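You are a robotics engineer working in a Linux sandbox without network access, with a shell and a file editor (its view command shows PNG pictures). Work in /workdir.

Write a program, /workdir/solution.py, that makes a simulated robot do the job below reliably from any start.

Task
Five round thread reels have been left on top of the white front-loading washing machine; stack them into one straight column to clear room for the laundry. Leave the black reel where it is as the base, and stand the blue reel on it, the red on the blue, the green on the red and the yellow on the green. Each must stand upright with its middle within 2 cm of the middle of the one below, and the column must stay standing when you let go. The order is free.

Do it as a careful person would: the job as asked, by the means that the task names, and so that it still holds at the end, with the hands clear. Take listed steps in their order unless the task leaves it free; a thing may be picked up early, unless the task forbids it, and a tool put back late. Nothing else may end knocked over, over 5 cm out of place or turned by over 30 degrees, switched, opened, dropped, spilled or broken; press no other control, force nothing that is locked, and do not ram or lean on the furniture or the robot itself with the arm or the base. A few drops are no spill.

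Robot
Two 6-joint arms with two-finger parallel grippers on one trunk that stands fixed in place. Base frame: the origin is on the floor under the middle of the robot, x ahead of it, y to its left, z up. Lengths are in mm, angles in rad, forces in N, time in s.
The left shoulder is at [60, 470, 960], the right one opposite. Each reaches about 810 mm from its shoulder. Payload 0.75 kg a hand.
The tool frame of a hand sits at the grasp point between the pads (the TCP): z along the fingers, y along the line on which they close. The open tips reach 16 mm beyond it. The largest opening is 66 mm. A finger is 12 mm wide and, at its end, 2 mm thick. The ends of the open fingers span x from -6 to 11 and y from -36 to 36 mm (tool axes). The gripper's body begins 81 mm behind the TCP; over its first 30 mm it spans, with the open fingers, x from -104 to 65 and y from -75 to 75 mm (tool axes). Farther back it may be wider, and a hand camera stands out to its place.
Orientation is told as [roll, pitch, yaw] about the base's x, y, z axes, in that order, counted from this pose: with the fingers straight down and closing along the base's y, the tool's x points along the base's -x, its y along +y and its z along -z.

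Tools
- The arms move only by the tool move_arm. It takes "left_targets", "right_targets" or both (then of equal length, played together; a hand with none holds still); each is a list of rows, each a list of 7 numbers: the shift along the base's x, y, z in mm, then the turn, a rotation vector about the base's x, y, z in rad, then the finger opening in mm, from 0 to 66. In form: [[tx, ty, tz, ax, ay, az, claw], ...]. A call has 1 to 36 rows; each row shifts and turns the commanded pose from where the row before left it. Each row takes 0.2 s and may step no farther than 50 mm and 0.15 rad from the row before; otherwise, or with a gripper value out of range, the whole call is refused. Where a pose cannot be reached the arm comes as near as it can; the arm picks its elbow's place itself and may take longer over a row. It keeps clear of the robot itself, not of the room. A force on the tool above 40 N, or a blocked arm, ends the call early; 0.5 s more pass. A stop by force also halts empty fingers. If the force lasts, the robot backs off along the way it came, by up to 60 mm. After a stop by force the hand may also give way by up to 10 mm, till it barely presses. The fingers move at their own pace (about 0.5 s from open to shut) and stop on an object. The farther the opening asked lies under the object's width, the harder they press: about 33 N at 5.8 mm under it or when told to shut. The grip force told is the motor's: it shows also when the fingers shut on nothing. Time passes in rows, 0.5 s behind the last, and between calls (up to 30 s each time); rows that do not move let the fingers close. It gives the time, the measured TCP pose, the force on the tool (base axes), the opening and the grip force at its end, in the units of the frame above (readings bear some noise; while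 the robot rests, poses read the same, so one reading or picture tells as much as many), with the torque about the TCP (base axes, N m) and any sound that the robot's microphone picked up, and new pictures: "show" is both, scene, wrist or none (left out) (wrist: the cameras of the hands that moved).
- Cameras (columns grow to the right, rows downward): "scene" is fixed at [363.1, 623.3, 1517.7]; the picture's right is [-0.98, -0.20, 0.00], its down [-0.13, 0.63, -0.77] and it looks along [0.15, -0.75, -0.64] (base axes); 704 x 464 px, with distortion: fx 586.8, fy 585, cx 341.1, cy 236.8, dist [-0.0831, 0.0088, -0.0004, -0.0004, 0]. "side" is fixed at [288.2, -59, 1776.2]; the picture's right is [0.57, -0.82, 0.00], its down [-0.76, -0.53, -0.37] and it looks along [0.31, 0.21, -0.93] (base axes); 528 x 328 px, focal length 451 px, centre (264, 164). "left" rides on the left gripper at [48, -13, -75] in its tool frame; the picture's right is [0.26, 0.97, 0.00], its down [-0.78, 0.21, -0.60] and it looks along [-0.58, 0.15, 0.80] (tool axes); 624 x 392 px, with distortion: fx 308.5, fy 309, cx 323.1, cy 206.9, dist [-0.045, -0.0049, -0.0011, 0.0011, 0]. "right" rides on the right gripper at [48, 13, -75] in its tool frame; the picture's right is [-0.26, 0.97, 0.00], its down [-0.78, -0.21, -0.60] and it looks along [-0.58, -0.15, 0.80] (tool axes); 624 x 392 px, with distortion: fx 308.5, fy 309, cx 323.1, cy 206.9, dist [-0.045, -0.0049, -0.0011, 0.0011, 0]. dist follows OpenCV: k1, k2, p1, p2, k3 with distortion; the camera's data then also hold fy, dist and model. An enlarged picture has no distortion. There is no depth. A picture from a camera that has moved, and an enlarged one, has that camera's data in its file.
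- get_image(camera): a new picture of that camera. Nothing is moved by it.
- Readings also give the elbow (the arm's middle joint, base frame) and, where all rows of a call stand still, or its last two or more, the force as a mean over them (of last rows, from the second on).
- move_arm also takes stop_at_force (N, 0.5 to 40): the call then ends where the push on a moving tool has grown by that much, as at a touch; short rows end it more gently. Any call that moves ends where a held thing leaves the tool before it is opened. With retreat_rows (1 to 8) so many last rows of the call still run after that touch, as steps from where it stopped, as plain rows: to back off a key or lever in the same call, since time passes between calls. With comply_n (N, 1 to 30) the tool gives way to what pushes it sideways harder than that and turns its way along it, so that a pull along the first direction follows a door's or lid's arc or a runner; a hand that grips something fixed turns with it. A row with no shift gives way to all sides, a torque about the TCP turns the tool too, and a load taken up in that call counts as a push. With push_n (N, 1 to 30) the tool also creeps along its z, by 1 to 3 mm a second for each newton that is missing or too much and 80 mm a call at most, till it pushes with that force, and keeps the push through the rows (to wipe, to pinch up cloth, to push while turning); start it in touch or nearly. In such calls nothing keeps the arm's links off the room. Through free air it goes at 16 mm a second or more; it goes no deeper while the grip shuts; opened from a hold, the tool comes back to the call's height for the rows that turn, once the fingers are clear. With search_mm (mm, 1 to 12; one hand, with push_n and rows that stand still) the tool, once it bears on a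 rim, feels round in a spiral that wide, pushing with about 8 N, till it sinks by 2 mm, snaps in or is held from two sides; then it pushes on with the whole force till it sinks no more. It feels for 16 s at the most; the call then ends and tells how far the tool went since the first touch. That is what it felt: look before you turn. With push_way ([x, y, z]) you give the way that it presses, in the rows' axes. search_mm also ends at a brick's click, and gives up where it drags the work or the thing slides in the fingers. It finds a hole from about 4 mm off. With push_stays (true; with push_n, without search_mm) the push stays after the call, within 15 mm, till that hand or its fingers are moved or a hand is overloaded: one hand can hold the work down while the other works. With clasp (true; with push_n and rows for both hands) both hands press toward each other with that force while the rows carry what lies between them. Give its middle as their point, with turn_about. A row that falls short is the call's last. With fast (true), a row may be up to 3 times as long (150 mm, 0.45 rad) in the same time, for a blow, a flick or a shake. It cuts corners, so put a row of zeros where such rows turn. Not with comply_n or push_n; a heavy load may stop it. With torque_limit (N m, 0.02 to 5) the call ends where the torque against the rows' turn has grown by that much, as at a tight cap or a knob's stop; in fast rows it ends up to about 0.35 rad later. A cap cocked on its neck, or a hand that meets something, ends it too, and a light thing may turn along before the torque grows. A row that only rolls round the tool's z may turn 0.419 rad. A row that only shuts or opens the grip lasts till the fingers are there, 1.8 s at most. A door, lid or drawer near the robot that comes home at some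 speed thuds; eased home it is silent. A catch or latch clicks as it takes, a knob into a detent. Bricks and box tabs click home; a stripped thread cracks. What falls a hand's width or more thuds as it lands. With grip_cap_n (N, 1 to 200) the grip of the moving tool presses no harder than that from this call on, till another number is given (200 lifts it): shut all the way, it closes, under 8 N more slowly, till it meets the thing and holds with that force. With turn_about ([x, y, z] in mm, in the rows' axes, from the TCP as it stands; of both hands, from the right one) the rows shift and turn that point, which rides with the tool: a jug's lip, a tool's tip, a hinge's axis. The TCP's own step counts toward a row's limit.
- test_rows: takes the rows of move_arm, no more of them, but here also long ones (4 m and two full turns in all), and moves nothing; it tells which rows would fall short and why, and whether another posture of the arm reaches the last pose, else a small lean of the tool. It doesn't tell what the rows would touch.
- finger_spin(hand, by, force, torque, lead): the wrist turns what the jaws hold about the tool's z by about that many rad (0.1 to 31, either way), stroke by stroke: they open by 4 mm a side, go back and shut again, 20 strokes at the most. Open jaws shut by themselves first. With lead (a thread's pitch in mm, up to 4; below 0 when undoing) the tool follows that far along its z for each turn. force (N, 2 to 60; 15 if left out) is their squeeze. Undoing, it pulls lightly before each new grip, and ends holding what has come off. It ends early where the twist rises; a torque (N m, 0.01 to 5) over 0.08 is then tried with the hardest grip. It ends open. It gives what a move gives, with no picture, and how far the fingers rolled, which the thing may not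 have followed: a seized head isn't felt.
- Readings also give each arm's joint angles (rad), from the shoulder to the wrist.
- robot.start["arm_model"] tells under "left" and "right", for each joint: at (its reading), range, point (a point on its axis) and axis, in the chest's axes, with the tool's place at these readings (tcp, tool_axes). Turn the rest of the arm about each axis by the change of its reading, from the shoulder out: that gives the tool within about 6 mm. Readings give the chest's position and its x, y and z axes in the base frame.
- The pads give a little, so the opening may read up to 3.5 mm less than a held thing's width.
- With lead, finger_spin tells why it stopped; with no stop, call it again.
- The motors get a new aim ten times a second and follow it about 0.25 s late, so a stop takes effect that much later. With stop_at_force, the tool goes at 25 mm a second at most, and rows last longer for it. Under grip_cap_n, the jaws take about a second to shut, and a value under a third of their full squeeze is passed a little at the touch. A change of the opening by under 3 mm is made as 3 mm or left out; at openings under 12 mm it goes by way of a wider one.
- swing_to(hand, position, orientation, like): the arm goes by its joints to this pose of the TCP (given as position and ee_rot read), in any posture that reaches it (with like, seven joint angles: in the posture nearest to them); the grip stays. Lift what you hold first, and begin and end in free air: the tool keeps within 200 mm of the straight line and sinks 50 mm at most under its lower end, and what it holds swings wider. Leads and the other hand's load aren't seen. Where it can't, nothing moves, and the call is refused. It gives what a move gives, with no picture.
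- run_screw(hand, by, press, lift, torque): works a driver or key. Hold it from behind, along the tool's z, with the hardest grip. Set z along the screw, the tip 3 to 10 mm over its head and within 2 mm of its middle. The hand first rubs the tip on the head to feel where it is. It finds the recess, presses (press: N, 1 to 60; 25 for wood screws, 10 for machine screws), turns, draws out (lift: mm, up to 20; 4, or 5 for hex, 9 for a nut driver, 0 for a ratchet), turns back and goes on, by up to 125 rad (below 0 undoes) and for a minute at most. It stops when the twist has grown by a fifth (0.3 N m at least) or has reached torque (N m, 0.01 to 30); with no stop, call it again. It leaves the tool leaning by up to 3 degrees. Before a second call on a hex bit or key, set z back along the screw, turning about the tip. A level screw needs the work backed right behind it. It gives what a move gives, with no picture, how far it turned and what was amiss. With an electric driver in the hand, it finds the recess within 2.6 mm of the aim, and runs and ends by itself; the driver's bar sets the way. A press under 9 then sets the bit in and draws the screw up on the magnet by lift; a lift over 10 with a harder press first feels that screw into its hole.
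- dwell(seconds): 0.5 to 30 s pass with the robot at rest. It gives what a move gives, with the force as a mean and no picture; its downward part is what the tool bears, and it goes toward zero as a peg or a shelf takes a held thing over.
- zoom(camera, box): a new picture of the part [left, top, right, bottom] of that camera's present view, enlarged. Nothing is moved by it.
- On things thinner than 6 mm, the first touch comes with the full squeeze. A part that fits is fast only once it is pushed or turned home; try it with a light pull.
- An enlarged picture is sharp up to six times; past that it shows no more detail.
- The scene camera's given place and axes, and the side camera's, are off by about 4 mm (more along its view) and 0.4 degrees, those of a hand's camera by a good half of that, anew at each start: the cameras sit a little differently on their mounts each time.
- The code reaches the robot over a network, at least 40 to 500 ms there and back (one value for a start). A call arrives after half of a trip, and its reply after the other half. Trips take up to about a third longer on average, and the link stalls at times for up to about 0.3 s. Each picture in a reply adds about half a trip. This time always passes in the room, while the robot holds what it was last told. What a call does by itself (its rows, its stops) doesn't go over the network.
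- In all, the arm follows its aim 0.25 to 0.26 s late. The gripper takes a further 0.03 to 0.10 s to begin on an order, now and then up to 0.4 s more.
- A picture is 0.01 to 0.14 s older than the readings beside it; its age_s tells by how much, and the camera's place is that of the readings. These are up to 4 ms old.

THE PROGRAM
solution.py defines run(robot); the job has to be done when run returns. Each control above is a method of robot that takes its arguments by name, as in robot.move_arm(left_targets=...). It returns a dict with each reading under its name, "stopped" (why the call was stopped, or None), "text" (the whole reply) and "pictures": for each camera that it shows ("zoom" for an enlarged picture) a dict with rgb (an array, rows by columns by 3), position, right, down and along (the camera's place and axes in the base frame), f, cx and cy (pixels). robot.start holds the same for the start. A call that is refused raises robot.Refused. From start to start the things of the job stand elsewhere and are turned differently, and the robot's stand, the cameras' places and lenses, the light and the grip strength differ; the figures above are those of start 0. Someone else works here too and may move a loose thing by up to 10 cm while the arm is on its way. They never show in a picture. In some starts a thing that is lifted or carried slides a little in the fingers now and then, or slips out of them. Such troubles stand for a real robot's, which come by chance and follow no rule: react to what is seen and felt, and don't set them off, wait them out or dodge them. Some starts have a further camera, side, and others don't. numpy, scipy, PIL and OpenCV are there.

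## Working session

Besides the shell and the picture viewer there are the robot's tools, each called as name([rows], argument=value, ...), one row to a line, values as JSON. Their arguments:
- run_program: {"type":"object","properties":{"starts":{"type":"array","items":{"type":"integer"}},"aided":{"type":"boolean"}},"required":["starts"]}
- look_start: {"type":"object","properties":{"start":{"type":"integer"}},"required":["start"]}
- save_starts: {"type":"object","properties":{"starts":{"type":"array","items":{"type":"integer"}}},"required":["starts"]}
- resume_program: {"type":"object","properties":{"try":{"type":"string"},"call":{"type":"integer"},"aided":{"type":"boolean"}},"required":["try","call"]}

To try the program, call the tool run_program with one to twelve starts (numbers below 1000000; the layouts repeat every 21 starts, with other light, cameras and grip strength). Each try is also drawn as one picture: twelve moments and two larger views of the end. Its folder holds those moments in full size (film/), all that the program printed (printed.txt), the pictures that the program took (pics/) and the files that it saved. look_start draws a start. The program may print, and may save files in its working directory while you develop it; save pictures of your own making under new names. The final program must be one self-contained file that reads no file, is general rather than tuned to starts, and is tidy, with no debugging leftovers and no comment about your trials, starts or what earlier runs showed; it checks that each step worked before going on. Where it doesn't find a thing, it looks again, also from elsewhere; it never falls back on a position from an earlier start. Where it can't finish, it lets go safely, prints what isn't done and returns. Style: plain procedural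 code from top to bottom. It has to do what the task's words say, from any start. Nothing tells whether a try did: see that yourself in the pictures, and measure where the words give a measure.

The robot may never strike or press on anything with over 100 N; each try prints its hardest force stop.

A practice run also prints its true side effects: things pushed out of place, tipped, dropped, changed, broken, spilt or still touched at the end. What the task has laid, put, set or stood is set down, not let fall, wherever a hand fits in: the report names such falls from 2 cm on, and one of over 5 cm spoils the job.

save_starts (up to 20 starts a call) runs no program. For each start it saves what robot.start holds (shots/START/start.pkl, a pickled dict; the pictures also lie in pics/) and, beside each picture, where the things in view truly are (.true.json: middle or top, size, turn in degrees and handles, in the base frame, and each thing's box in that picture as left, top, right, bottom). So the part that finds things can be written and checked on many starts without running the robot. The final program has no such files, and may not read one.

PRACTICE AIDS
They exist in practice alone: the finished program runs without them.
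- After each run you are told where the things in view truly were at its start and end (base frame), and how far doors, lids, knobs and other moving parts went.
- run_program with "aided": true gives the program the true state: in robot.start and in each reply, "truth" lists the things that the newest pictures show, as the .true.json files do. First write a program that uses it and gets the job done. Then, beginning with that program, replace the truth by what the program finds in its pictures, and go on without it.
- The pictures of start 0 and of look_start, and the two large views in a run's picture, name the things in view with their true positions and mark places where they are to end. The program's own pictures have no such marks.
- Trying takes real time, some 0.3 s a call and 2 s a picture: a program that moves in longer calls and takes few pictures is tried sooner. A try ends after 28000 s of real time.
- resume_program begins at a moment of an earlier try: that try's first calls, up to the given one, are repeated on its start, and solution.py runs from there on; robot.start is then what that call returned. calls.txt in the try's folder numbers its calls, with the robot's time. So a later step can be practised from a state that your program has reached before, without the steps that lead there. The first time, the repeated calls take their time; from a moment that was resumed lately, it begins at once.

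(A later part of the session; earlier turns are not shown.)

run_program(starts=[0])

```text
start 0: the program ran to its end; ended at 121 s after 91 calls; force stops 2, the hardest at 40 N; side effects: reel7 is still touched; picture: runs/005_start0/film.png
truly, at the start (base frame, mm): thread reel middle [516.0, 212.0, 877.0], turned -73.0 degrees; thread reel middle [589.0, 24.0, 877.0], turned -98.0 degrees; thread reel middle [528.0, -104.0, 877.0], turned 92.0 degrees; thread reel middle [637.0, 216.0, 877.0], turned 111.0 degrees; thread reel middle [655.0, -143.0, 877.0], turned -61.0 degrees; cork middle [480.0, -168.0, 865.0], turned -90.0 degrees; washing machine soap drawer middle [463.0, 155.0, 770.0], slid to 0.0 (shut 0.0, open 200.0); washing machine program dial middle [372.0, -25.0, 776.0], turned to 0.0 degrees (shut 0.0, open 315.0); washing machine power button middle [380.0, -180.0, 760.0], slid to -0.0 (shut 0.0, open 2.0); washing machine start button middle [380.0, -285.0, 760.0], slid to -0.0 (shut 0.0, open 2.0)
truly, at the end (base frame, mm): thread reel middle [592.0, 21.0, 932.0], turned -60.0 degrees; thread reel middle [590.0, 23.0, 877.0], turned -97.0 degrees; thread reel middle [528.0, -99.0, 895.0], turned 91.0 degrees; thread reel middle [637.0, 216.0, 877.0], turned 111.0 degrees; thread reel middle [655.0, -143.0, 877.0], turned -61.0 degrees; cork middle [480.0, -168.0, 865.0], turned -90.0 degrees; washing machine program dial middle [372.0, -25.0, 776.0], turned to 0.0 degrees (shut 0.0, open 315.0); washing machine power button middle [380.0, -180.0, 760.0], slid to -0.0 (shut 0.0, open 2.0); washing machine start button middle [380.0, -285.0, 760.0], slid to -0.0 (shut 0.0, open 2.0); washing machine soap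 drawer middle [463.0, 155.0, 770.0], slid to 0.0 (shut 0.0, open 200.0); fabric softener bottle middle [866.0, -80.0, 1157.0], turned -89.0 degrees; pine disinfectant bottle middle [866.0, -190.0, 1157.0], turned -82.0 degrees; fabric softener bottle middle [866.0, 30.0, 1157.0], turned -96.0 degrees
truly, parts that move: washing machine soap drawer slides from 0 (shut) to 200 (open) mm: 0 at the start, 0 to 0 on the way, 0 at the end; washing machine program dial turns from 0 (shut) to 315 (open) degrees: 0 at the start, 0 to 0 on the way, 0 at the end; washing machine power button slides from 0 (shut) to 2 (open) mm: -0 at the start, -0 to -0 on the way, -0 at the end; washing machine start button slides from 0 (shut) to 2 (open) mm: -0 at the start, -0 to -0 on the way, -0 at the end; spin dryer lid turns from 0 (shut) to 92 (open) degrees: -0 at the start, -0 to -0 on the way, -0 at the end; spin dryer lock lever turns from 0 (shut) to 60 (open) degrees: -0 at the start, -0 to -0 on the way, -0 at the end
. 32. 13.  9.] wrist [-0.2  0.5  0.1]
   reg red 8 True #48 q0.90 v1.00 dshift [1.2 0.5 0.1] shift [-11.7   3.3   5.8] tilt [ 2.2 -3.8  0.1]
      move l 1 by [ 12.7 -15.3 -13.4] err [ 0.2 -0.5  0.7] [-0.4 -0.  -0.2] lead [ -7.   6. -29.  30.   9. -30.] band [ 5. 32. 14.  9.] wrist [-0.1  0.5  0.1]
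   reg red 6 True #49 q0.90 v1.00 dshift [ 1.8 -0.1 -0.3] shift [-9.9  3.3  5.5] tilt [ 2.2 -3.9  0.1]
!!! call 90 t 119.4 stopped in row 9 (left hand): the force on the tool passed its limit at 40 N (the readings are from after the stop); the commanded pose is now the measured one ['stops so far: 1, the hardest at 40 N', 'stopped in row 9 (left hand): the force on the tool passed its limit at 40 N (the readings are from after the stop); the commanded pose is now the measured one']
the left arm was stopped: stopped in row 9 (left hand): the force on the tool passed its limit at 40 N (the readings are from after the stop); the commanded pose is now the measured one
!!! call 91 t 121.1 stopped in row 5 (left hand): the force on the tool passed its limit at 40 N (the readings are from after the stop); the commanded pose is now the measured one ['stops so far: 2, the hardest at 40 N', 'stopped in row 5 (left hand): the force on the tool passed its limit at 40 N (the readings are from after the stop); the commanded pose is now the measured one']
CRASH Traceback (most recent call last):
  File "solution.py", line 992, in _
    try: old(_Robot(robot))
         ~~~^^^^^^^^^^^^^^^
  File "solution.py", line 926, in run
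    back_off(robot, arm)
    ~~~~~~~~^^^^^^^^^^^^
  File "solution.py", line 762, in back_off
    move(robot, arm, [(position - 75 * turn[:, 2] + 8 * UP, turn)], pace=8.0)
    ~~~~^^^^^^^^^^^^^^^^^^^^^^^^^^^^^^^^^^^^^^^^^^^^^^^^^^^^^^^^^^^^^^^^^^^^^
  File "solution.py", line 937, in <lambda>
    globals()[name]=lambda *a,**k: f(old,*a,**k)
                                   ~^^^^^^^^^^^^
  File "solution.py", line 970, in _
    p0=hand_pose(arm)[0]; old(robot,arm,poses,pace); p,R=hand_pose(arm)
                          ~~~^^^^^^^^^^^^^^^^^^^^^^
  File "solution.py", line 370, in move
    send(robot, arm, rows)
    ~~~~^^^^^^^^^^^^^^^^^^
  File "solution.py", line 349, in send
    raise Setback(f"the {arm['name']} arm was stopped: {reply['stopped']}")
<run_path>.Setback: the left arm was stopped: stopped in row 5 (left hand): the force on the tool passed its limit at 40 N (the readings are from after the stop); the commanded pose is now the measured one
```

```bash
cd /workdir && wc -l src/*.py && cat src/1_head.py src/2_vision.py
```

```text
   67 src/1_head.py
  188 src/2_vision.py
  147 src/3_arm.py
  195 src/4_plan.py
  330 src/5_job.py
   70 src/debug.py
  997 total
"""Stack five thread reels into one column: black (left in place), blue, red, green, yellow.

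The fixed camera finds the reels. The hand's camera guides each grasp, and measures the held
reel against the one below while it is set down. Lengths are in mm, angles in rad.
"""
import itertools

import cv2
import numpy as np
from scipy.optimize import least_squares
from scipy.spatial import Delaunay
from scipy.spatial.transform import Rotation

ORDER = ("black", "blue", "red", "green", "yellow")
HUES = {"blue": (222, 20), "red": (358, 15), "green": (118, 30), "yellow": (46, 10), "cork": (30, 7)}

# A reel is a faceted roll of thread between two white flanges.
HEIGHT, FLANGE, THREAD, THREAD_HALF, FACETS = 55.0, 16.0, 14.4, 24.5, 14
CORK_RADIUS, CORK_HEIGHT = 14.0, 30.0

# The space in front of the robot in which things are sought.
SPACE_X, SPACE_Y, SPACE_Z = (300, 900), (-480, 480), (700, 1050)

# Joints: waist, shoulder, elbow, forearm roll, wrist bend, wrist spin. A joint starts to move
# only once its command leads it, so commands are sent ahead by this band of friction.
FRICTION_BAND = np.array([7, 40, 14, 0, 7, 0]) * 1e-3
LEAD_LIMIT = np.array([40, 70, 70, 30, 50, 30]) * 1e-3

PITCHES = np.radians(np.arange(20, 56, 5))      # slants of the fingers below the level
SWINGS = np.radians(np.arange(-60, 61, 10))     # turns of the fingers off the arm's direction
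OPEN_WIDE, OPEN_TO_PICK = 66.0, 58.0

UP = np.array([0.0, 0.0, 1.0])


class Setback(Exception):
    """A step did not work as planned; the robot backs off and looks again."""


# ---------------------------------------------------------------- geometry

def unit(vector):
    return vector / np.linalg.norm(vector, axis=-1, keepdims=True)


def heading(angle):
    return np.array([np.cos(angle), np.sin(angle), 0.0])


def rotation(vector):
    return Rotation.from_rotvec(vector).as_matrix()


def turn_between(start, end):
    """The smallest rotation that takes one unit vector to another."""
    normal = np.cross(start, end)
    sine = np.linalg.norm(normal)
    return rotation(normal * np.arctan2(sine, start @ end) / max(sine, 1e-9))


def grid(*ranges):
    return np.stack(np.meshgrid(*ranges, indexing="ij"), -1).reshape(-1, len(ranges)).astype(float)


def ramp(value, zero, one):
    return np.clip((value - zero) / (one - zero), 0, 1)


# ---------------------------------------------------------------- pictures

def project(picture, points):
    """The pixels (column, row) of points in the base frame."""
    offset = points - picture["position"]
    depth = np.maximum(offset @ picture["along"], 1.0)
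    x, y = offset @ picture["right"] / depth, offset @ picture["down"] / depth
    if picture.get("dist") is not None:
        k1, k2, p1, p2, k3 = picture["dist"][:5]
        r2 = np.minimum(x * x + y * y, 2.0)
        radial = 1 + r2 * (k1 + r2 * (k2 + r2 * k3))
        x, y = (x * radial + 2 * p1 * x * y + p2 * (r2 + 2 * x * x),
                y * radial + 2 * p2 * x * y + p1 * (r2 + 2 * y * y))
    focal_y = picture.get("fy") or picture["f"]
    return np.stack([picture["cx"] + picture["f"] * x, picture["cy"] + focal_y * y], -1) - 0.5


def in_view(image, pixels, margin=0):
    return ((pixels >= margin) & (pixels <= np.array(image.shape[1::-1]) - 1 - margin)).all(-1)


def look_up(image, pixels):
    """The image's values at the nearest pixels."""
    index = np.clip(pixels + 0.5, 0, np.array(image.shape[1::-1]) - 1).astype(int)
    return image[index[..., 1], index[..., 0]]


def colour_mask(picture, colour):
    """How well each pixel has the colour, from 0 to 1, with the picture's pale parts taken as white."""
    smooth = np.exp(cv2.GaussianBlur(np.log(picture["rgb"].astype(np.float32) + 8), (0, 0), 0.7)) - 8
    pixels = smooth[::3, ::3].reshape(-1, 3)
    white = np.maximum(np.median(pixels[pixels.min(1) >= np.percentile(pixels.min(1), 80)], axis=0), 60)
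    hue, saturation, brightness = cv2.split(cv2.cvtColor(np.maximum(smooth, 0) / white, cv2.COLOR_RGB2HSV))
    if colour == "black":
        return ramp(brightness, 0.42, 0.28) * ramp(saturation * brightness, 0.14, 0.08)
    if colour == "white":
        return ramp(brightness, 0.3, 0.45) * ramp(saturation, 0.35, 0.25)
    middle, width = HUES[colour]
    off = np.abs((hue - middle + 180) % 360 - 180)
    return (ramp(off, width + 8, width) * ramp(saturation, 0.22, 0.4)
            * ramp(saturation * brightness, 0.03, 0.07))


def reel_points(eye, centres, axis, places, overhang=0.0):
    """Points given as (toward the eye, sideways, along the axis), for reels at these centres.
    With an overhang, they crowd into the part of the thread that the nearer flange does not hide."""
    sideways = unit(np.cross(axis, eye - centres))
    toward = np.cross(sideways, axis)
    slope = ((eye - centres) @ axis) / ((eye - centres) * toward).sum(-1)
    hidden = np.clip(overhang * slope[..., None], -30, 30)
    heights = places[:, 2] * (1 - np.abs(hidden) / (2 * THREAD_HALF)) - hidden / 2
    return (centres[..., None, :] + places[:, :1] * toward[..., None, :]
            + places[:, 1:2] * sideways[..., None, :] + heights[..., None] * axis)


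def match_reels(picture, mask, centres, axis):
    """For each centre: how well a reel there has the colour inside its outline and not outside."""
    eye, arc = picture["position"], np.linspace(-0.9, 0.9, 5)
    inside = np.array([THREAD * heading(a) + h * UP for a in arc for h in np.linspace(-21, 21, 7)])
    outside = np.array([[0, side * 18, h] for side in (-1, 1) for h in np.linspace(-21, 21, 7)]
                       + [FLANGE * heading(a) + h * UP for a in arc for h in (-27, 27)])
    scores = np.zeros(len(centres))
    pixels = project(picture, reel_points(eye, centres, axis, inside[[14, 17, 20]], 3.0))
    likely = np.flatnonzero((look_up(mask, pixels) * in_view(mask, pixels)).max(1) > 0.5)
    for places, overhang, sign in ((inside, 3.0, 1), (outside, 0.0, -1)):
        pixels = project(picture, reel_points(eye, centres[likely], axis, places, overhang))
        seen = in_view(mask, pixels)
        scores[likely] += sign * (look_up(mask, pixels) * seen).sum(1) / (seen.sum(1) + 1)
        likely = likely[scores[likely] > 0.3]
    return scores


def outline(eye, centre, axis, spin):
    """Points on the visible edge of a reel's thread, each with a neighbour along that edge
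    and one outside of it. spin is the angle from the eye's direction to a corner of the facets."""
    count, facet = 24, 2 * np.pi / FACETS
    height = (eye - centre) @ axis
    distance = np.linalg.norm(eye - centre - height * axis)
    corners = spin + facet * np.arange(FACETS)
    bearings = np.sin(corners) / (distance - THREAD * np.cos(corners))
    along, arc = np.linspace(-22, 22, count), np.linspace(-1.1, 1.1, count)
    flats = np.cos(facet / 2) / np.cos((arc - spin) % facet - facet / 2)
    points, tangents, outward = [], [], []
    for sign in (-1, 1):
        corner = corners[np.argmax(sign * bearings)]
        points.append(np.outer(along, UP) + THREAD * heading(corner))
        tangents.append(np.tile(UP, (count, 1)))
        outward.append(np.tile([0, sign, 0], (count, 1)))
        radius = flats * (FLANGE if sign * height > THREAD_HALF else THREAD)
        points.append(np.c_[radius * np.cos(arc), radius * np.sin(arc), np.full(count, sign * THREAD_HALF)])
        tangents.append(np.c_[-np.sin(arc), np.cos(arc), np.zeros(count)])
        outward.append(np.tile(sign * UP, (count, 1)))
    points = np.vstack(points)
    places = np.vstack([points, points + 0.3 * np.vstack(tangents), points + 0.3 * np.vstack(outward)])
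    overhang = np.tile(np.repeat([7.0, 0.0], count), 6) * (abs(height) > THREAD_HALF)
    return reel_points(eye, centre, axis, places, overhang).reshape(3, -1, 3)


def find_edges(picture, mask, shape, reach):
    """Where the colour ends, within reach pixels across the outline: pixels, normals, which were found."""
    pixels, ahead, outside = project(picture, shape)
    normals = unit((ahead - pixels)[:, ::-1] * [1, -1])
    normals *= np.sign((normals * (outside - pixels)).sum(1, keepdims=True))
    steps = np.arange(-np.ceil(reach) - 4, np.ceil(reach) + 4.1, 0.5)
    probes = (pixels[:, None] + steps[:, None] * normals[:, None]).astype(np.float32)
    colours, inside = (cv2.remap(image.astype(np.float32), probes, None, cv2.INTER_LINEAR,
                                 borderMode=cv2.BORDER_REPLICATE) for image in (picture["rgb"], mask))
    contrast = np.linalg.norm(colours[:, 4:] - colours[:, :-4], axis=2)
    ends = np.maximum(inside[:, :-16], inside[:, 4:-12]) - np.minimum(inside[:, 16:], inside[:, 12:-4])
    rows, best = np.arange(len(pixels)), (contrast[:, 6:-6] * np.clip(2 * ends, 0, 1)).argmax(1)
    before, peak, after = (contrast[rows, best + k] for k in (5, 6, 7))
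    nudge = np.clip(0.25 * (before - after) / np.minimum(before - 2 * peak + after, -1e-6), -0.5, 0.5)
    edges = pixels + (steps[best + 8] + nudge)[:, None] * normals
    return edges, normals, in_view(mask, edges, 3) & (ends[rows, best] > 0.3) & (peak > 12)


def fit_reel(picture, mask, start, axis, expected, spread, tilt_spread):
    """Fit the reel's outline to the picture, beginning at start. What the picture leaves open is
    taken from the expected centre and the given axis, within the spreads.
    Gives the centre, the axis, the share of the visible outline that fits and the share that is visible."""
    eye = picture["position"]
    scale = picture["f"] / max((start - eye) @ picture["along"], 30)
    sideways = unit(np.cross(axis, eye - start))
    tilts = np.array([sideways, np.cross(sideways, axis)])

    def shape(state):
        return outline(eye, state[:3], unit(axis + state[3:5] @ tilts), state[5])

    def misses(state, edges, normals, found, softness):
        miss = ((project(picture, shape(state)[0]) - edges) * normals).sum(1)[found] / softness
        return np.r_[np.sign(miss) * np.sqrt(np.log1p(miss ** 2)) * min(softness, 0.7),
                     (state[:3] - expected) / spread, state[3:5] / tilt_spread]

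    def solve(state, edge_data, softness):
        return least_squares(misses, state, args=(*edge_data, softness), max_nfev=12,
                             x_scale=[1, 1, 1, 0.02, 0.02, 0.1], diff_step=1e-6)

    state = np.r_[start, 0, 0, 0.1]
    for reach in (5.0, 2.5, 1.2):
        edge_data = find_edges(picture, mask, shape(state), max(reach * scale, 2))
        state = solve(state, edge_data, max(0.3 * reach * scale, 0.6)).x
    edge_data = find_edges(picture, mask, shape(state), max(0.8 * scale, 2))
    spins = 0.05 + np.arange(4) * np.pi / (2 * FACETS)
    state = min((solve(np.r_[state[:5], spin], edge_data, 0.5) for spin in spins), key=lambda s: s.cost).x
    edges, normals, found = find_edges(picture, mask, shape(state), max(1.5 * scale, 3))
    pixels = project(picture, shape(state)[0])
    visible = in_view(mask, pixels, 3)
    fits = found & (np.abs(((pixels - edges) * normals).sum(1)) < max(0.3 * scale, 0.7))
    return state[:3], unit(axis + state[3:5] @ tilts), fits.sum() / max(visible.sum(), 16), visible.mean()


def reel_candidates(picture, colour, heights, axes, step):
    """The few places, at these heights and with these axes, that look most like the reel."""
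    mask = colour_mask(picture, colour)
    centres = grid(np.arange(*SPACE_X, step), np.arange(*SPACE_Y, step), heights)
    pixels = project(picture, centres)
    near = cv2.dilate(mask, np.ones((21, 21), np.uint8))
    centres = centres[in_view(mask, pixels) & (look_up(near, pixels) > 0.5)]
    if not len(centres):
        return []
    pixels = project(picture, centres)
    scores = np.array([match_reels(picture, mask, centres, axis) for axis in axes])
    candidates = []
    while scores.max() > 0.4 and len(candidates) < 3:
        which, best = np.unravel_index(scores.argmax(), scores.shape)
        candidates.append((scores[which, best], centres[best], axes[which]))
        size = picture["f"] * HEIGHT / np.linalg.norm(centres[best] - picture["position"])
        scores[:, np.linalg.norm(pixels - pixels[best], axis=1) < 0.6 * size] = 0
    return candidates


def cork_in(picture, top, others):
    """The middle of the cork that stands on the white top, or None. others: middles of things that are not it."""
    mask, white = colour_mask(picture, "cork"), colour_mask(picture, "white")
    centres = grid(np.arange(*SPACE_X, 3), np.arange(*SPACE_Y, 3), [top + CORK_HEIGHT / 2])
    pixels = project(picture, centres)
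    centres = centres[in_view(mask, pixels) & (look_up(mask, pixels) > 0.5)]
    for other in others:
        sight_line = unit(other - picture["position"])
        centres = centres[np.linalg.norm(np.cross(centres - other, sight_line), axis=1) > 36]
    ring = np.array([np.cos(a) * picture["right"] + np.sin(a) * picture["down"]
                     for a in np.linspace(0, 2 * np.pi, 12, endpoint=False)])
    inner, outer = (project(picture, centres[:, None] + radius * ring) for radius in (7, 22))
    scores = look_up(mask, inner).mean(1) - look_up(mask, outer).mean(1)
    scores *= look_up(white, outer).mean(1) > 0.45
    return centres[scores.argmax()] if len(scores) and scores.max() > 0.8 else None
```

```bash
cd /workdir && cat src/3_arm.py src/4_plan.py
```

```text
# ---------------------------------------------------------------- arms
# A pose is (position, rotation matrix) of the TCP. The arm reads its pose some millimetres and
# degrees off; "shift" and "tilt" take a reading to the room, as the hand's camera last found them.

def new_arm(start, name):
    model = start["arm_model"][name]
    shoulder, elbow, wrist = (np.array(model["point"][i]) for i in (1, 3, 5))
    arm = {"name": name, "shoulder": shoulder + start["chest position"],
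           "upper": np.linalg.norm(elbow - shoulder), "fore": np.linalg.norm(wrist - elbow),
           "hand": np.linalg.norm(model["tcp"] - wrist), "joints": np.zeros(6),
           "shift": np.zeros(3), "tilt": np.eye(3), "grip": OPEN_WIDE, "held": None,
           "lead": np.zeros(6), "band": FRICTION_BAND.copy(), "way": np.zeros(6)}
    take_reading(arm, start)
    arm["home"] = arm["aim"] = arm["read"]
    return arm


def take_reading(arm, reply):
    name = arm["name"]
    turn = Rotation.from_euler("xyz", reply[name + "_ee_rot"]).as_matrix() @ np.diag([-1.0, 1.0, -1.0])
    arm["read"] = (np.array(reply[name + "_position"]), turn)
    arm["joints"] = joints_for(arm, arm["read"], arm["joints"])
    arm["opening"] = reply[name + "_opening"]


def in_room(arm, pose):
    return pose[0] + arm["shift"], arm["tilt"] @ pose[1]


def as_read(arm, pose):
    return pose[0] - arm["shift"], arm["tilt"].T @ pose[1]


def hand_pose(arm):
    return in_room(arm, arm["read"])


def spare_reach(arm, pose):
    """How much farther the wrist could be from the shoulder at this read pose."""
    return arm["upper"] + arm["fore"] - np.linalg.norm(pose[0] - arm["hand"] * pose[1][:, 2] - arm["shoulder"])


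def forearm_frame(joints):
    return Rotation.from_euler("ZY", [joints[0], joints[2] - joints[1]]).as_matrix()


def joints_for(arm, pose, near):
    """The joint angles for a read pose, elbow up, with the wrist turned as little as may be."""
    upper, fore = arm["upper"], arm["fore"]
    wrist = pose[0] - arm["hand"] * pose[1][:, 2] - arm["shoulder"]
    distance = np.clip(np.linalg.norm(wrist), 100, upper + fore - 2)
    elbow = np.arccos((distance ** 2 - upper ** 2 - fore ** 2) / (2 * upper * fore))
    rise = np.arcsin(unit(wrist)[2]) + np.arcsin(fore * np.sin(elbow) / distance)
    base = np.array([np.arctan2(wrist[1], wrist[0]), rise, elbow])
    x, y, z = (forearm_frame(base).T @ pose[1]).T
    angles = np.array([np.arctan2(z[1], -z[2]), np.arccos(np.clip(z[0], -1, 1)), np.arctan2(y[0], -x[0])])
    both = (np.array([angles, angles * [1, -1, 1] + [np.pi, 0, np.pi]]) + np.pi) % (2 * np.pi) - np.pi
    return np.r_[base, both[np.argmin(np.abs(both[:, 0] - near[3] / 2))]]


def elbow_at(arm, joints):
    return arm["shoulder"] + arm["upper"] * (np.cos(joints[1]) * heading(joints[0]) + np.sin(joints[1]) * UP)


def pose_at(arm, joints):
    """The read pose at these joint angles."""
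    forearm = forearm_frame(joints)
    hand = forearm @ Rotation.from_euler("XYX", joints[3:]).as_matrix()
    return (elbow_at(arm, joints) + arm["fore"] * forearm[:, 0] + arm["hand"] * hand[:, 0],
            hand[:, ::-1] * [-1, 1, 1])


def rows_to(arm, pose):
    """The rows that take the commanded pose to this read pose."""
    shift = pose[0] - arm["aim"][0]
    turn = Rotation.from_matrix(pose[1] @ arm["aim"][1].T).as_rotvec()
    count = int(max(np.linalg.norm(shift) / 48, np.linalg.norm(turn) / 0.145)) + 1
    arm["aim"] = pose
    return [[*map(float, np.r_[shift, turn] / count), arm["grip"]]] * count


def send(robot, arm, rows):
    """Play the rows, and see that they ran through and that a held reel is still there."""
    for first in range(0, len(rows), 36):
        reply = robot.move_arm(**{arm["name"] + "_targets": rows[first:first + 36]})
        take_reading(arm, reply)
        if reply["stopped"]:
            arm["aim"], arm["lead"], arm["way"] = arm["read"], np.zeros(6), np.zeros(6)
        if arm["held"] and arm["opening"] < THREAD:
            colour, arm["held"] = arm["held"]["colour"], None
            raise Setback(f"the {colour} reel slipped out of the fingers")
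        if reply["stopped"]:
            raise Setback(f"the {arm['name']} arm was stopped: {reply['stopped']}")


def set_grip(robot, arm, opening):
    arm["grip"] = float(opening)
    send(robot, arm, rows_to(arm, arm["aim"]) * 2)


def move(robot, arm, poses, pace=14.0):
    """Go through the poses by the joints, pace mm a row, easing into each and leading the friction."""
    rows, joints, way = [], arm["joints"], arm["way"]
    for pose in poses:
        goal = joints_for(arm, as_read(arm, pose), joints)
        change, last_way = goal - joints, way
        way = np.sign(change) * (np.abs(change) > 0.0007)
        lead = arm["lead"] + way * arm["band"] / 2
        distance = np.linalg.norm(pose_at(arm, goal)[0] - pose_at(arm, joints)[0])
        count = 2 + int(max(distance / pace, np.abs(change).max() / (0.005 * pace)))
        for share in (1 - np.cos(np.linspace(0, np.pi, count + 1))) / 2:
            rows += rows_to(arm, pose_at(arm, joints + share * change + lead))
        joints = goal
    send(robot, arm, rows)

    # What the joints fell short by corrects the lead, or the band after a short move back.
    short = goal - arm["joints"]
    if abs(goal[4]) < 0.25:
        short[[3, 5]] = 0
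    turned_back = (way * last_way < 0) & (np.abs(change - short) > 0.004) & (distance < 60)
    band = np.clip(arm["band"] + turned_back * way * short * 0.6, 0.7 * FRICTION_BAND, 1.4 * FRICTION_BAND)
    arm["lead"] = np.clip(arm["lead"] + np.abs(way) * short - way * (band - arm["band"]) / 2, -LEAD_LIMIT, LEAD_LIMIT)
    arm["band"], arm["way"] = band, way


def settle(robot, arm, pose, within):
    """Move to the pose, and again while the reading is not within so many mm of it."""
    if spare_reach(arm, as_read(arm, pose)) < 2:
        raise Setback(f"the {arm['name']} arm does not reach that far")
    for _ in range(4):
        move(robot, arm, [pose], pace=8.0)
        if np.linalg.norm(hand_pose(arm)[0] - pose[0]) < within:
            return


def hand_picture(robot, arm):
    """A new picture of the hand's camera, with the camera's place in the room."""
    reply = robot.get_image(camera=arm["name"])
    picture = dict(reply["pictures"][arm["name"]])
    if arm["name"] + "_position" in reply:
        take_reading(arm, reply)
    picture["position"] = hand_pose(arm)[0] + arm["tilt"] @ (picture["position"] - arm["read"][0])
    for key in ("right", "down", "along"):
        picture[key] = arm["tilt"] @ picture[key]
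    return picture


# ---------------------------------------------------------------- planning

def hand_shape(opening):
    """Points on the fingers, their rail, the camera, its mount and the wrist, in the tool frame."""
    points = []
    for back, side in itertools.product(np.linspace(0, 96, 13), (-1, 1)):
        low, high, thick = max(-6 - 0.3 * back, -28), min(11 + 0.23 * back, 28), min(2 + 0.33 * back, 24)
        points += [[x, side * (opening / 2 + y), 16 - back]
                   for x, y in ((low, 0), (high, 0), (low, thick), (high, thick), ((low + high) / 2, thick))]
    points += [[x, y, z] for x, z in ((45, -72), (56, -76), (65, -88), (56, -100)) for y in (-24, 0, 24)]
    return np.vstack([points, grid((-28, 28), np.linspace(-75, 75, 11), (-81, -110)),
                      grid((-55, -104), (-24, 0, 24), (-104, -148)),
                      grid((-38, 0, 38), (-38, 0, 38), (-140, -170, -200))])


def reel_shape(centre, axis):
    """Points round a reel."""
    around = np.array([FLANGE * heading(a) + h * UP for a in np.arange(12) * np.pi / 6
                       for h in (-HEIGHT / 2, 0, HEIGHT / 2)])
    return centre + around @ turn_between(UP, axis).T


def obstacles(room, arm, without=None):
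    """What the arm has to keep clear of, as upright cylinders (x, y, radius, top)."""
    found = [[*cork[:2], radius, room["top"] + CORK_HEIGHT] for cork, radius in room["corks"]]
    found += [[*hand_pose(other)[0][:2], 80, np.inf] for other in room["arms"] if other is not arm]
    for colour, (centre, axis) in room["reels"].items():
        if colour != without:
            rise = HEIGHT / 2 * abs(axis[2]) + FLANGE * np.hypot(*axis[:2])
            found += [[*(centre + h * axis)[:2], FLANGE, centre[2] + rise] for h in (-22, 0, 22)]
    return np.array(found)


def clearance(arm, joints, shape, things, top):
    """The least distance of the hand and forearm from the things; nearness to the top counts less."""
    position, turn = in_room(arm, pose_at(arm, joints))
    forearm = np.linspace(position - arm["hand"] * turn[:, 2], elbow_at(arm, joints) + arm["shift"], 10)
    points = np.vstack([position + shape @ turn.T, forearm])
    beside = np.linalg.norm(points[:, None, :2] - things[:, :2], axis=2) - things[:, 2]
    above = points[:, None, 2] - things[:, 3]
    gaps = np.where((beside > 0) & (above > 0), np.hypot(beside, above), np.maximum(beside, above)).min(1)
    gaps[-len(forearm):] -= 40
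    return min(gaps.min(), 3 * (points[:, 2].min() - top))


def rate(arm, poses, shape, things, top):
    """How good a way through these poses is; -inf where it is out of reach or not clear."""
    spare = min(spare_reach(arm, as_read(arm, pose)) for pose in poses)
    if spare < 8:
        return -np.inf
    path = [np.zeros(6)]
    for pose in poses:
        path.append(joints_for(arm, as_read(arm, pose), path[-1]))
    path = np.array(path[1:])
    if np.abs(path[:, [3, 5]]).max() > 2.9 or np.abs(path[:, 4]).max() > 1.8 or np.ptp(path[:, 5]) > np.pi:
        return -np.inf
    gap = min(clearance(arm, joints, shape, things, top) for joints in np.vstack([path, (path[1:] + path[:-1]) / 2]))
    if gap < 2:
        return -np.inf
    return min(gap, 24) - 0.5 * max(20 - spare, 0) - 25 * max(0.3 - np.abs(path[-2:, 4]).min(), 0)


def grip_turn(axis, way, pitch):
    """The hand's rotation at a reel: the fingers come along way, slanted toward the reel's foot."""
    z = np.cos(pitch) * way - np.sin(pitch) * axis
    x = -np.sin(pitch) * way - np.cos(pitch) * axis
    return np.column_stack([x, np.cross(z, x), z])


def bearing(arm, point):
    return np.arctan2(*(point - arm["shoulder"])[1::-1])


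def is_upright(reel):
    return abs(reel[1][2]) > 0.95


def grip_rise(pitch):
    """How far above the reel's middle it is gripped, so that the camera stays off the top."""
    return max(0.5, 65 * np.cos(pitch) - 88 * np.sin(pitch) + 12 - HEIGHT / 2)


def pick_poses(reel, axis, way, pitch):
    """From the first look at a reel to the grasp."""
    turn = grip_turn(axis, way, pitch)
    if is_upright(reel):
        grasp, look = reel[0] + grip_rise(pitch) * axis, grip_turn(axis, way, max(pitch, np.radians(48)))
    else:
        grasp, look = reel[0] - (6 + 28 * abs(turn[2, 1])) * way, turn
    return [(grasp - 140 * look[:, 2] + 12 * look[:, 0], look)] + [(grasp - back * turn[:, 2], turn) for back in (65, 25, 0)]


def best_pick(room, arm, colour, reel, pitch):
    """The best rating and poses for taking the reel at this pitch."""
    things, shape = obstacles(room, arm, colour), hand_shape(OPEN_TO_PICK)
    if is_upright(reel):
        ways = [(UP, heading(bearing(arm, reel[0]) + swing), 3 * abs(swing)) for swing in SWINGS]
    else:
        down = unit(reel[1] * reel[1][2] - UP)
        ways = [(sign * reel[1], rotation(roll * reel[1]) @ down, 12 * abs(roll))
                for sign in (-1, 1) for roll in np.linspace(-0.4, 0.4, 7)]
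    options = [(pick_poses(reel, axis, way, pitch), cost) for axis, way, cost in ways]
    return max(((rate(arm, poses, shape, things, room["top"]) - cost, poses) for poses, cost in options),
               key=lambda option: option[0])


def place_pose(held, target, way, back, lift):
    """The hand's pose with the held reel upright, so far behind and above its target."""
    turn = grip_turn(UP, way, np.arcsin(-held["axis"][2]))
    turn = turn_between(turn @ held["axis"], UP) @ turn
    return target - turn @ held["centre"] - back * way + lift * UP, turn


def place_poses(held, target, way):
    """From the first look at the target to just above it, along a line that keeps in view
    what lies under the held reel."""
    pitch = np.arcsin(-held["axis"][2])
    look_pitch = np.clip(pitch, np.radians(38), np.radians(50))
    position, turn = place_pose(held, target, way, 100, 42 + 200 * (look_pitch - np.radians(38)))
    look = (position, rotation((look_pitch - pitch) * np.cross(UP, way)) @ turn)
    return [look] + [place_pose(held, target, way, back, 6 + back * np.tan(pitch - 0.12)) for back in (35, 12, 0)]


def best_place(room, arm, held, target):
    """The best rating and direction of approach for standing the held reel at the target."""
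    things, shape = obstacles(room, arm, held["colour"]), hand_shape(OPEN_TO_PICK)
    things = things[np.linalg.norm(things[:, :2] - target[:2], axis=1) > 15]
    options = [(heading(bearing(arm, target) + swing), 3 * abs(swing)) for swing in SWINGS]
    return max(((rate(arm, place_poses(held, target, way), shape, things, room["top"]) - cost, way)
                for way, cost in options), key=lambda option: option[0])


def best_carry(room, arm, colour, reel, target):
    """The best rating and pick poses for one arm to take the reel to the target."""
    best = (-np.inf, None)
    for pitch in PITCHES:
        pick_rating, poses = best_pick(room, arm, colour, reel, pitch)
        pitch_cost = 14 * abs(pitch - np.radians(46))
        if pick_rating - pitch_cost > best[0]:
            axis = np.array([-np.cos(pitch), 0, -np.sin(pitch)])
            held = {"colour": colour, "axis": axis, "centre": -grip_rise(pitch) * axis}
            rating = min(pick_rating, best_place(room, arm, held, target)[0]) - pitch_cost
            best = max(best, (rating, poses), key=lambda option: option[0])
    return best


def free_spots(room, colour):
    """Free places on the top, among where the reels stood at first, the easiest for both arms first."""
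    spots = grid(np.arange(*SPACE_X, 15), np.arange(*SPACE_Y, 15), [room["top"] + HEIGHT / 2])
    spots = spots[room["ground"].find_simplex(spots[:, :2]) >= 0]
    things = obstacles(room, room["arms"][0], colour)
    free = (np.linalg.norm(spots[:, None, :2] - things[:, :2], axis=2) - things[:, 2]).min(1)
    far = np.max([np.linalg.norm(spots - arm["shoulder"], axis=1) for arm in room["arms"]], axis=0)
    chosen = []
    for spot in spots[np.argsort(far - 3 * np.minimum(free, 90))]:
        if all(np.linalg.norm(spot - other) > 35 for other in chosen):
            chosen.append(spot)
    return chosen[:6]


def plan_carry(room, colour, target):
    """Which arm takes the reel, how, and to where: the target, or a free spot for the other arm to go on from."""
    reel = room["reels"][colour]
    plans = [(*best_carry(room, arm, colour, reel, target), arm, target) for arm in room["arms"]]
    if max(plan[0] for plan in plans) < 12:
        for spot in free_spots(room, colour):
            onward = max(best_carry(room, arm, colour, (spot, UP), target)[0] for arm in room["arms"])
            for arm in room["arms"] if onward > -np.inf else ():
                rating, poses = best_carry(room, arm, colour, reel, spot)
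                plans.append((min(rating, onward) - 6, poses, arm, spot))
    rating, poses, arm, goal = max(plans, key=lambda plan: plan[0])
    if rating == -np.inf:
        raise Setback(f"no clear grasp reaches the {colour} reel")
    return arm, poses, goal


def travel(robot, room, arm, pose):
    """Go to a pose by the shortest clear way, drawing the hand in and up on the way where needed."""
    things, shape, held = obstacles(room, arm), hand_shape(arm["grip"]), arm["held"]
    if held:
        shape = np.vstack([shape, reel_shape(held["centre"], held["axis"])])
    start, routes = hand_pose(arm), []
    for inward, lift in itertools.product((0, 60, 120, 180), (0, 50, 100)):
        ends = [(p - inward * heading(bearing(arm, p)) + lift * UP, turn) for p, turn in (start, pose)]
        for vias in ([], ends[:1], ends[1:], ends)[slice(1, 4) if inward or lift else slice(1)]:
            if any(not 8 < spare_reach(arm, as_read(arm, via)) < 380 for via in vias):
                continue
            path = [arm["joints"]]
            for step in vias + [pose]:
                path += list(np.linspace(path[-1], joints_for(arm, as_read(arm, step), path[-1]), 11)[1:])
            gaps = [clearance(arm, joints, shape, things, room["top"]) for joints in path]
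            routes.append((min(min(gaps), 40) - 0.005 * (inward + lift + 30) * len(vias), vias))
    move(robot, arm, max(routes, key=lambda route: route[0])[1] + [pose], pace=20.0)
```

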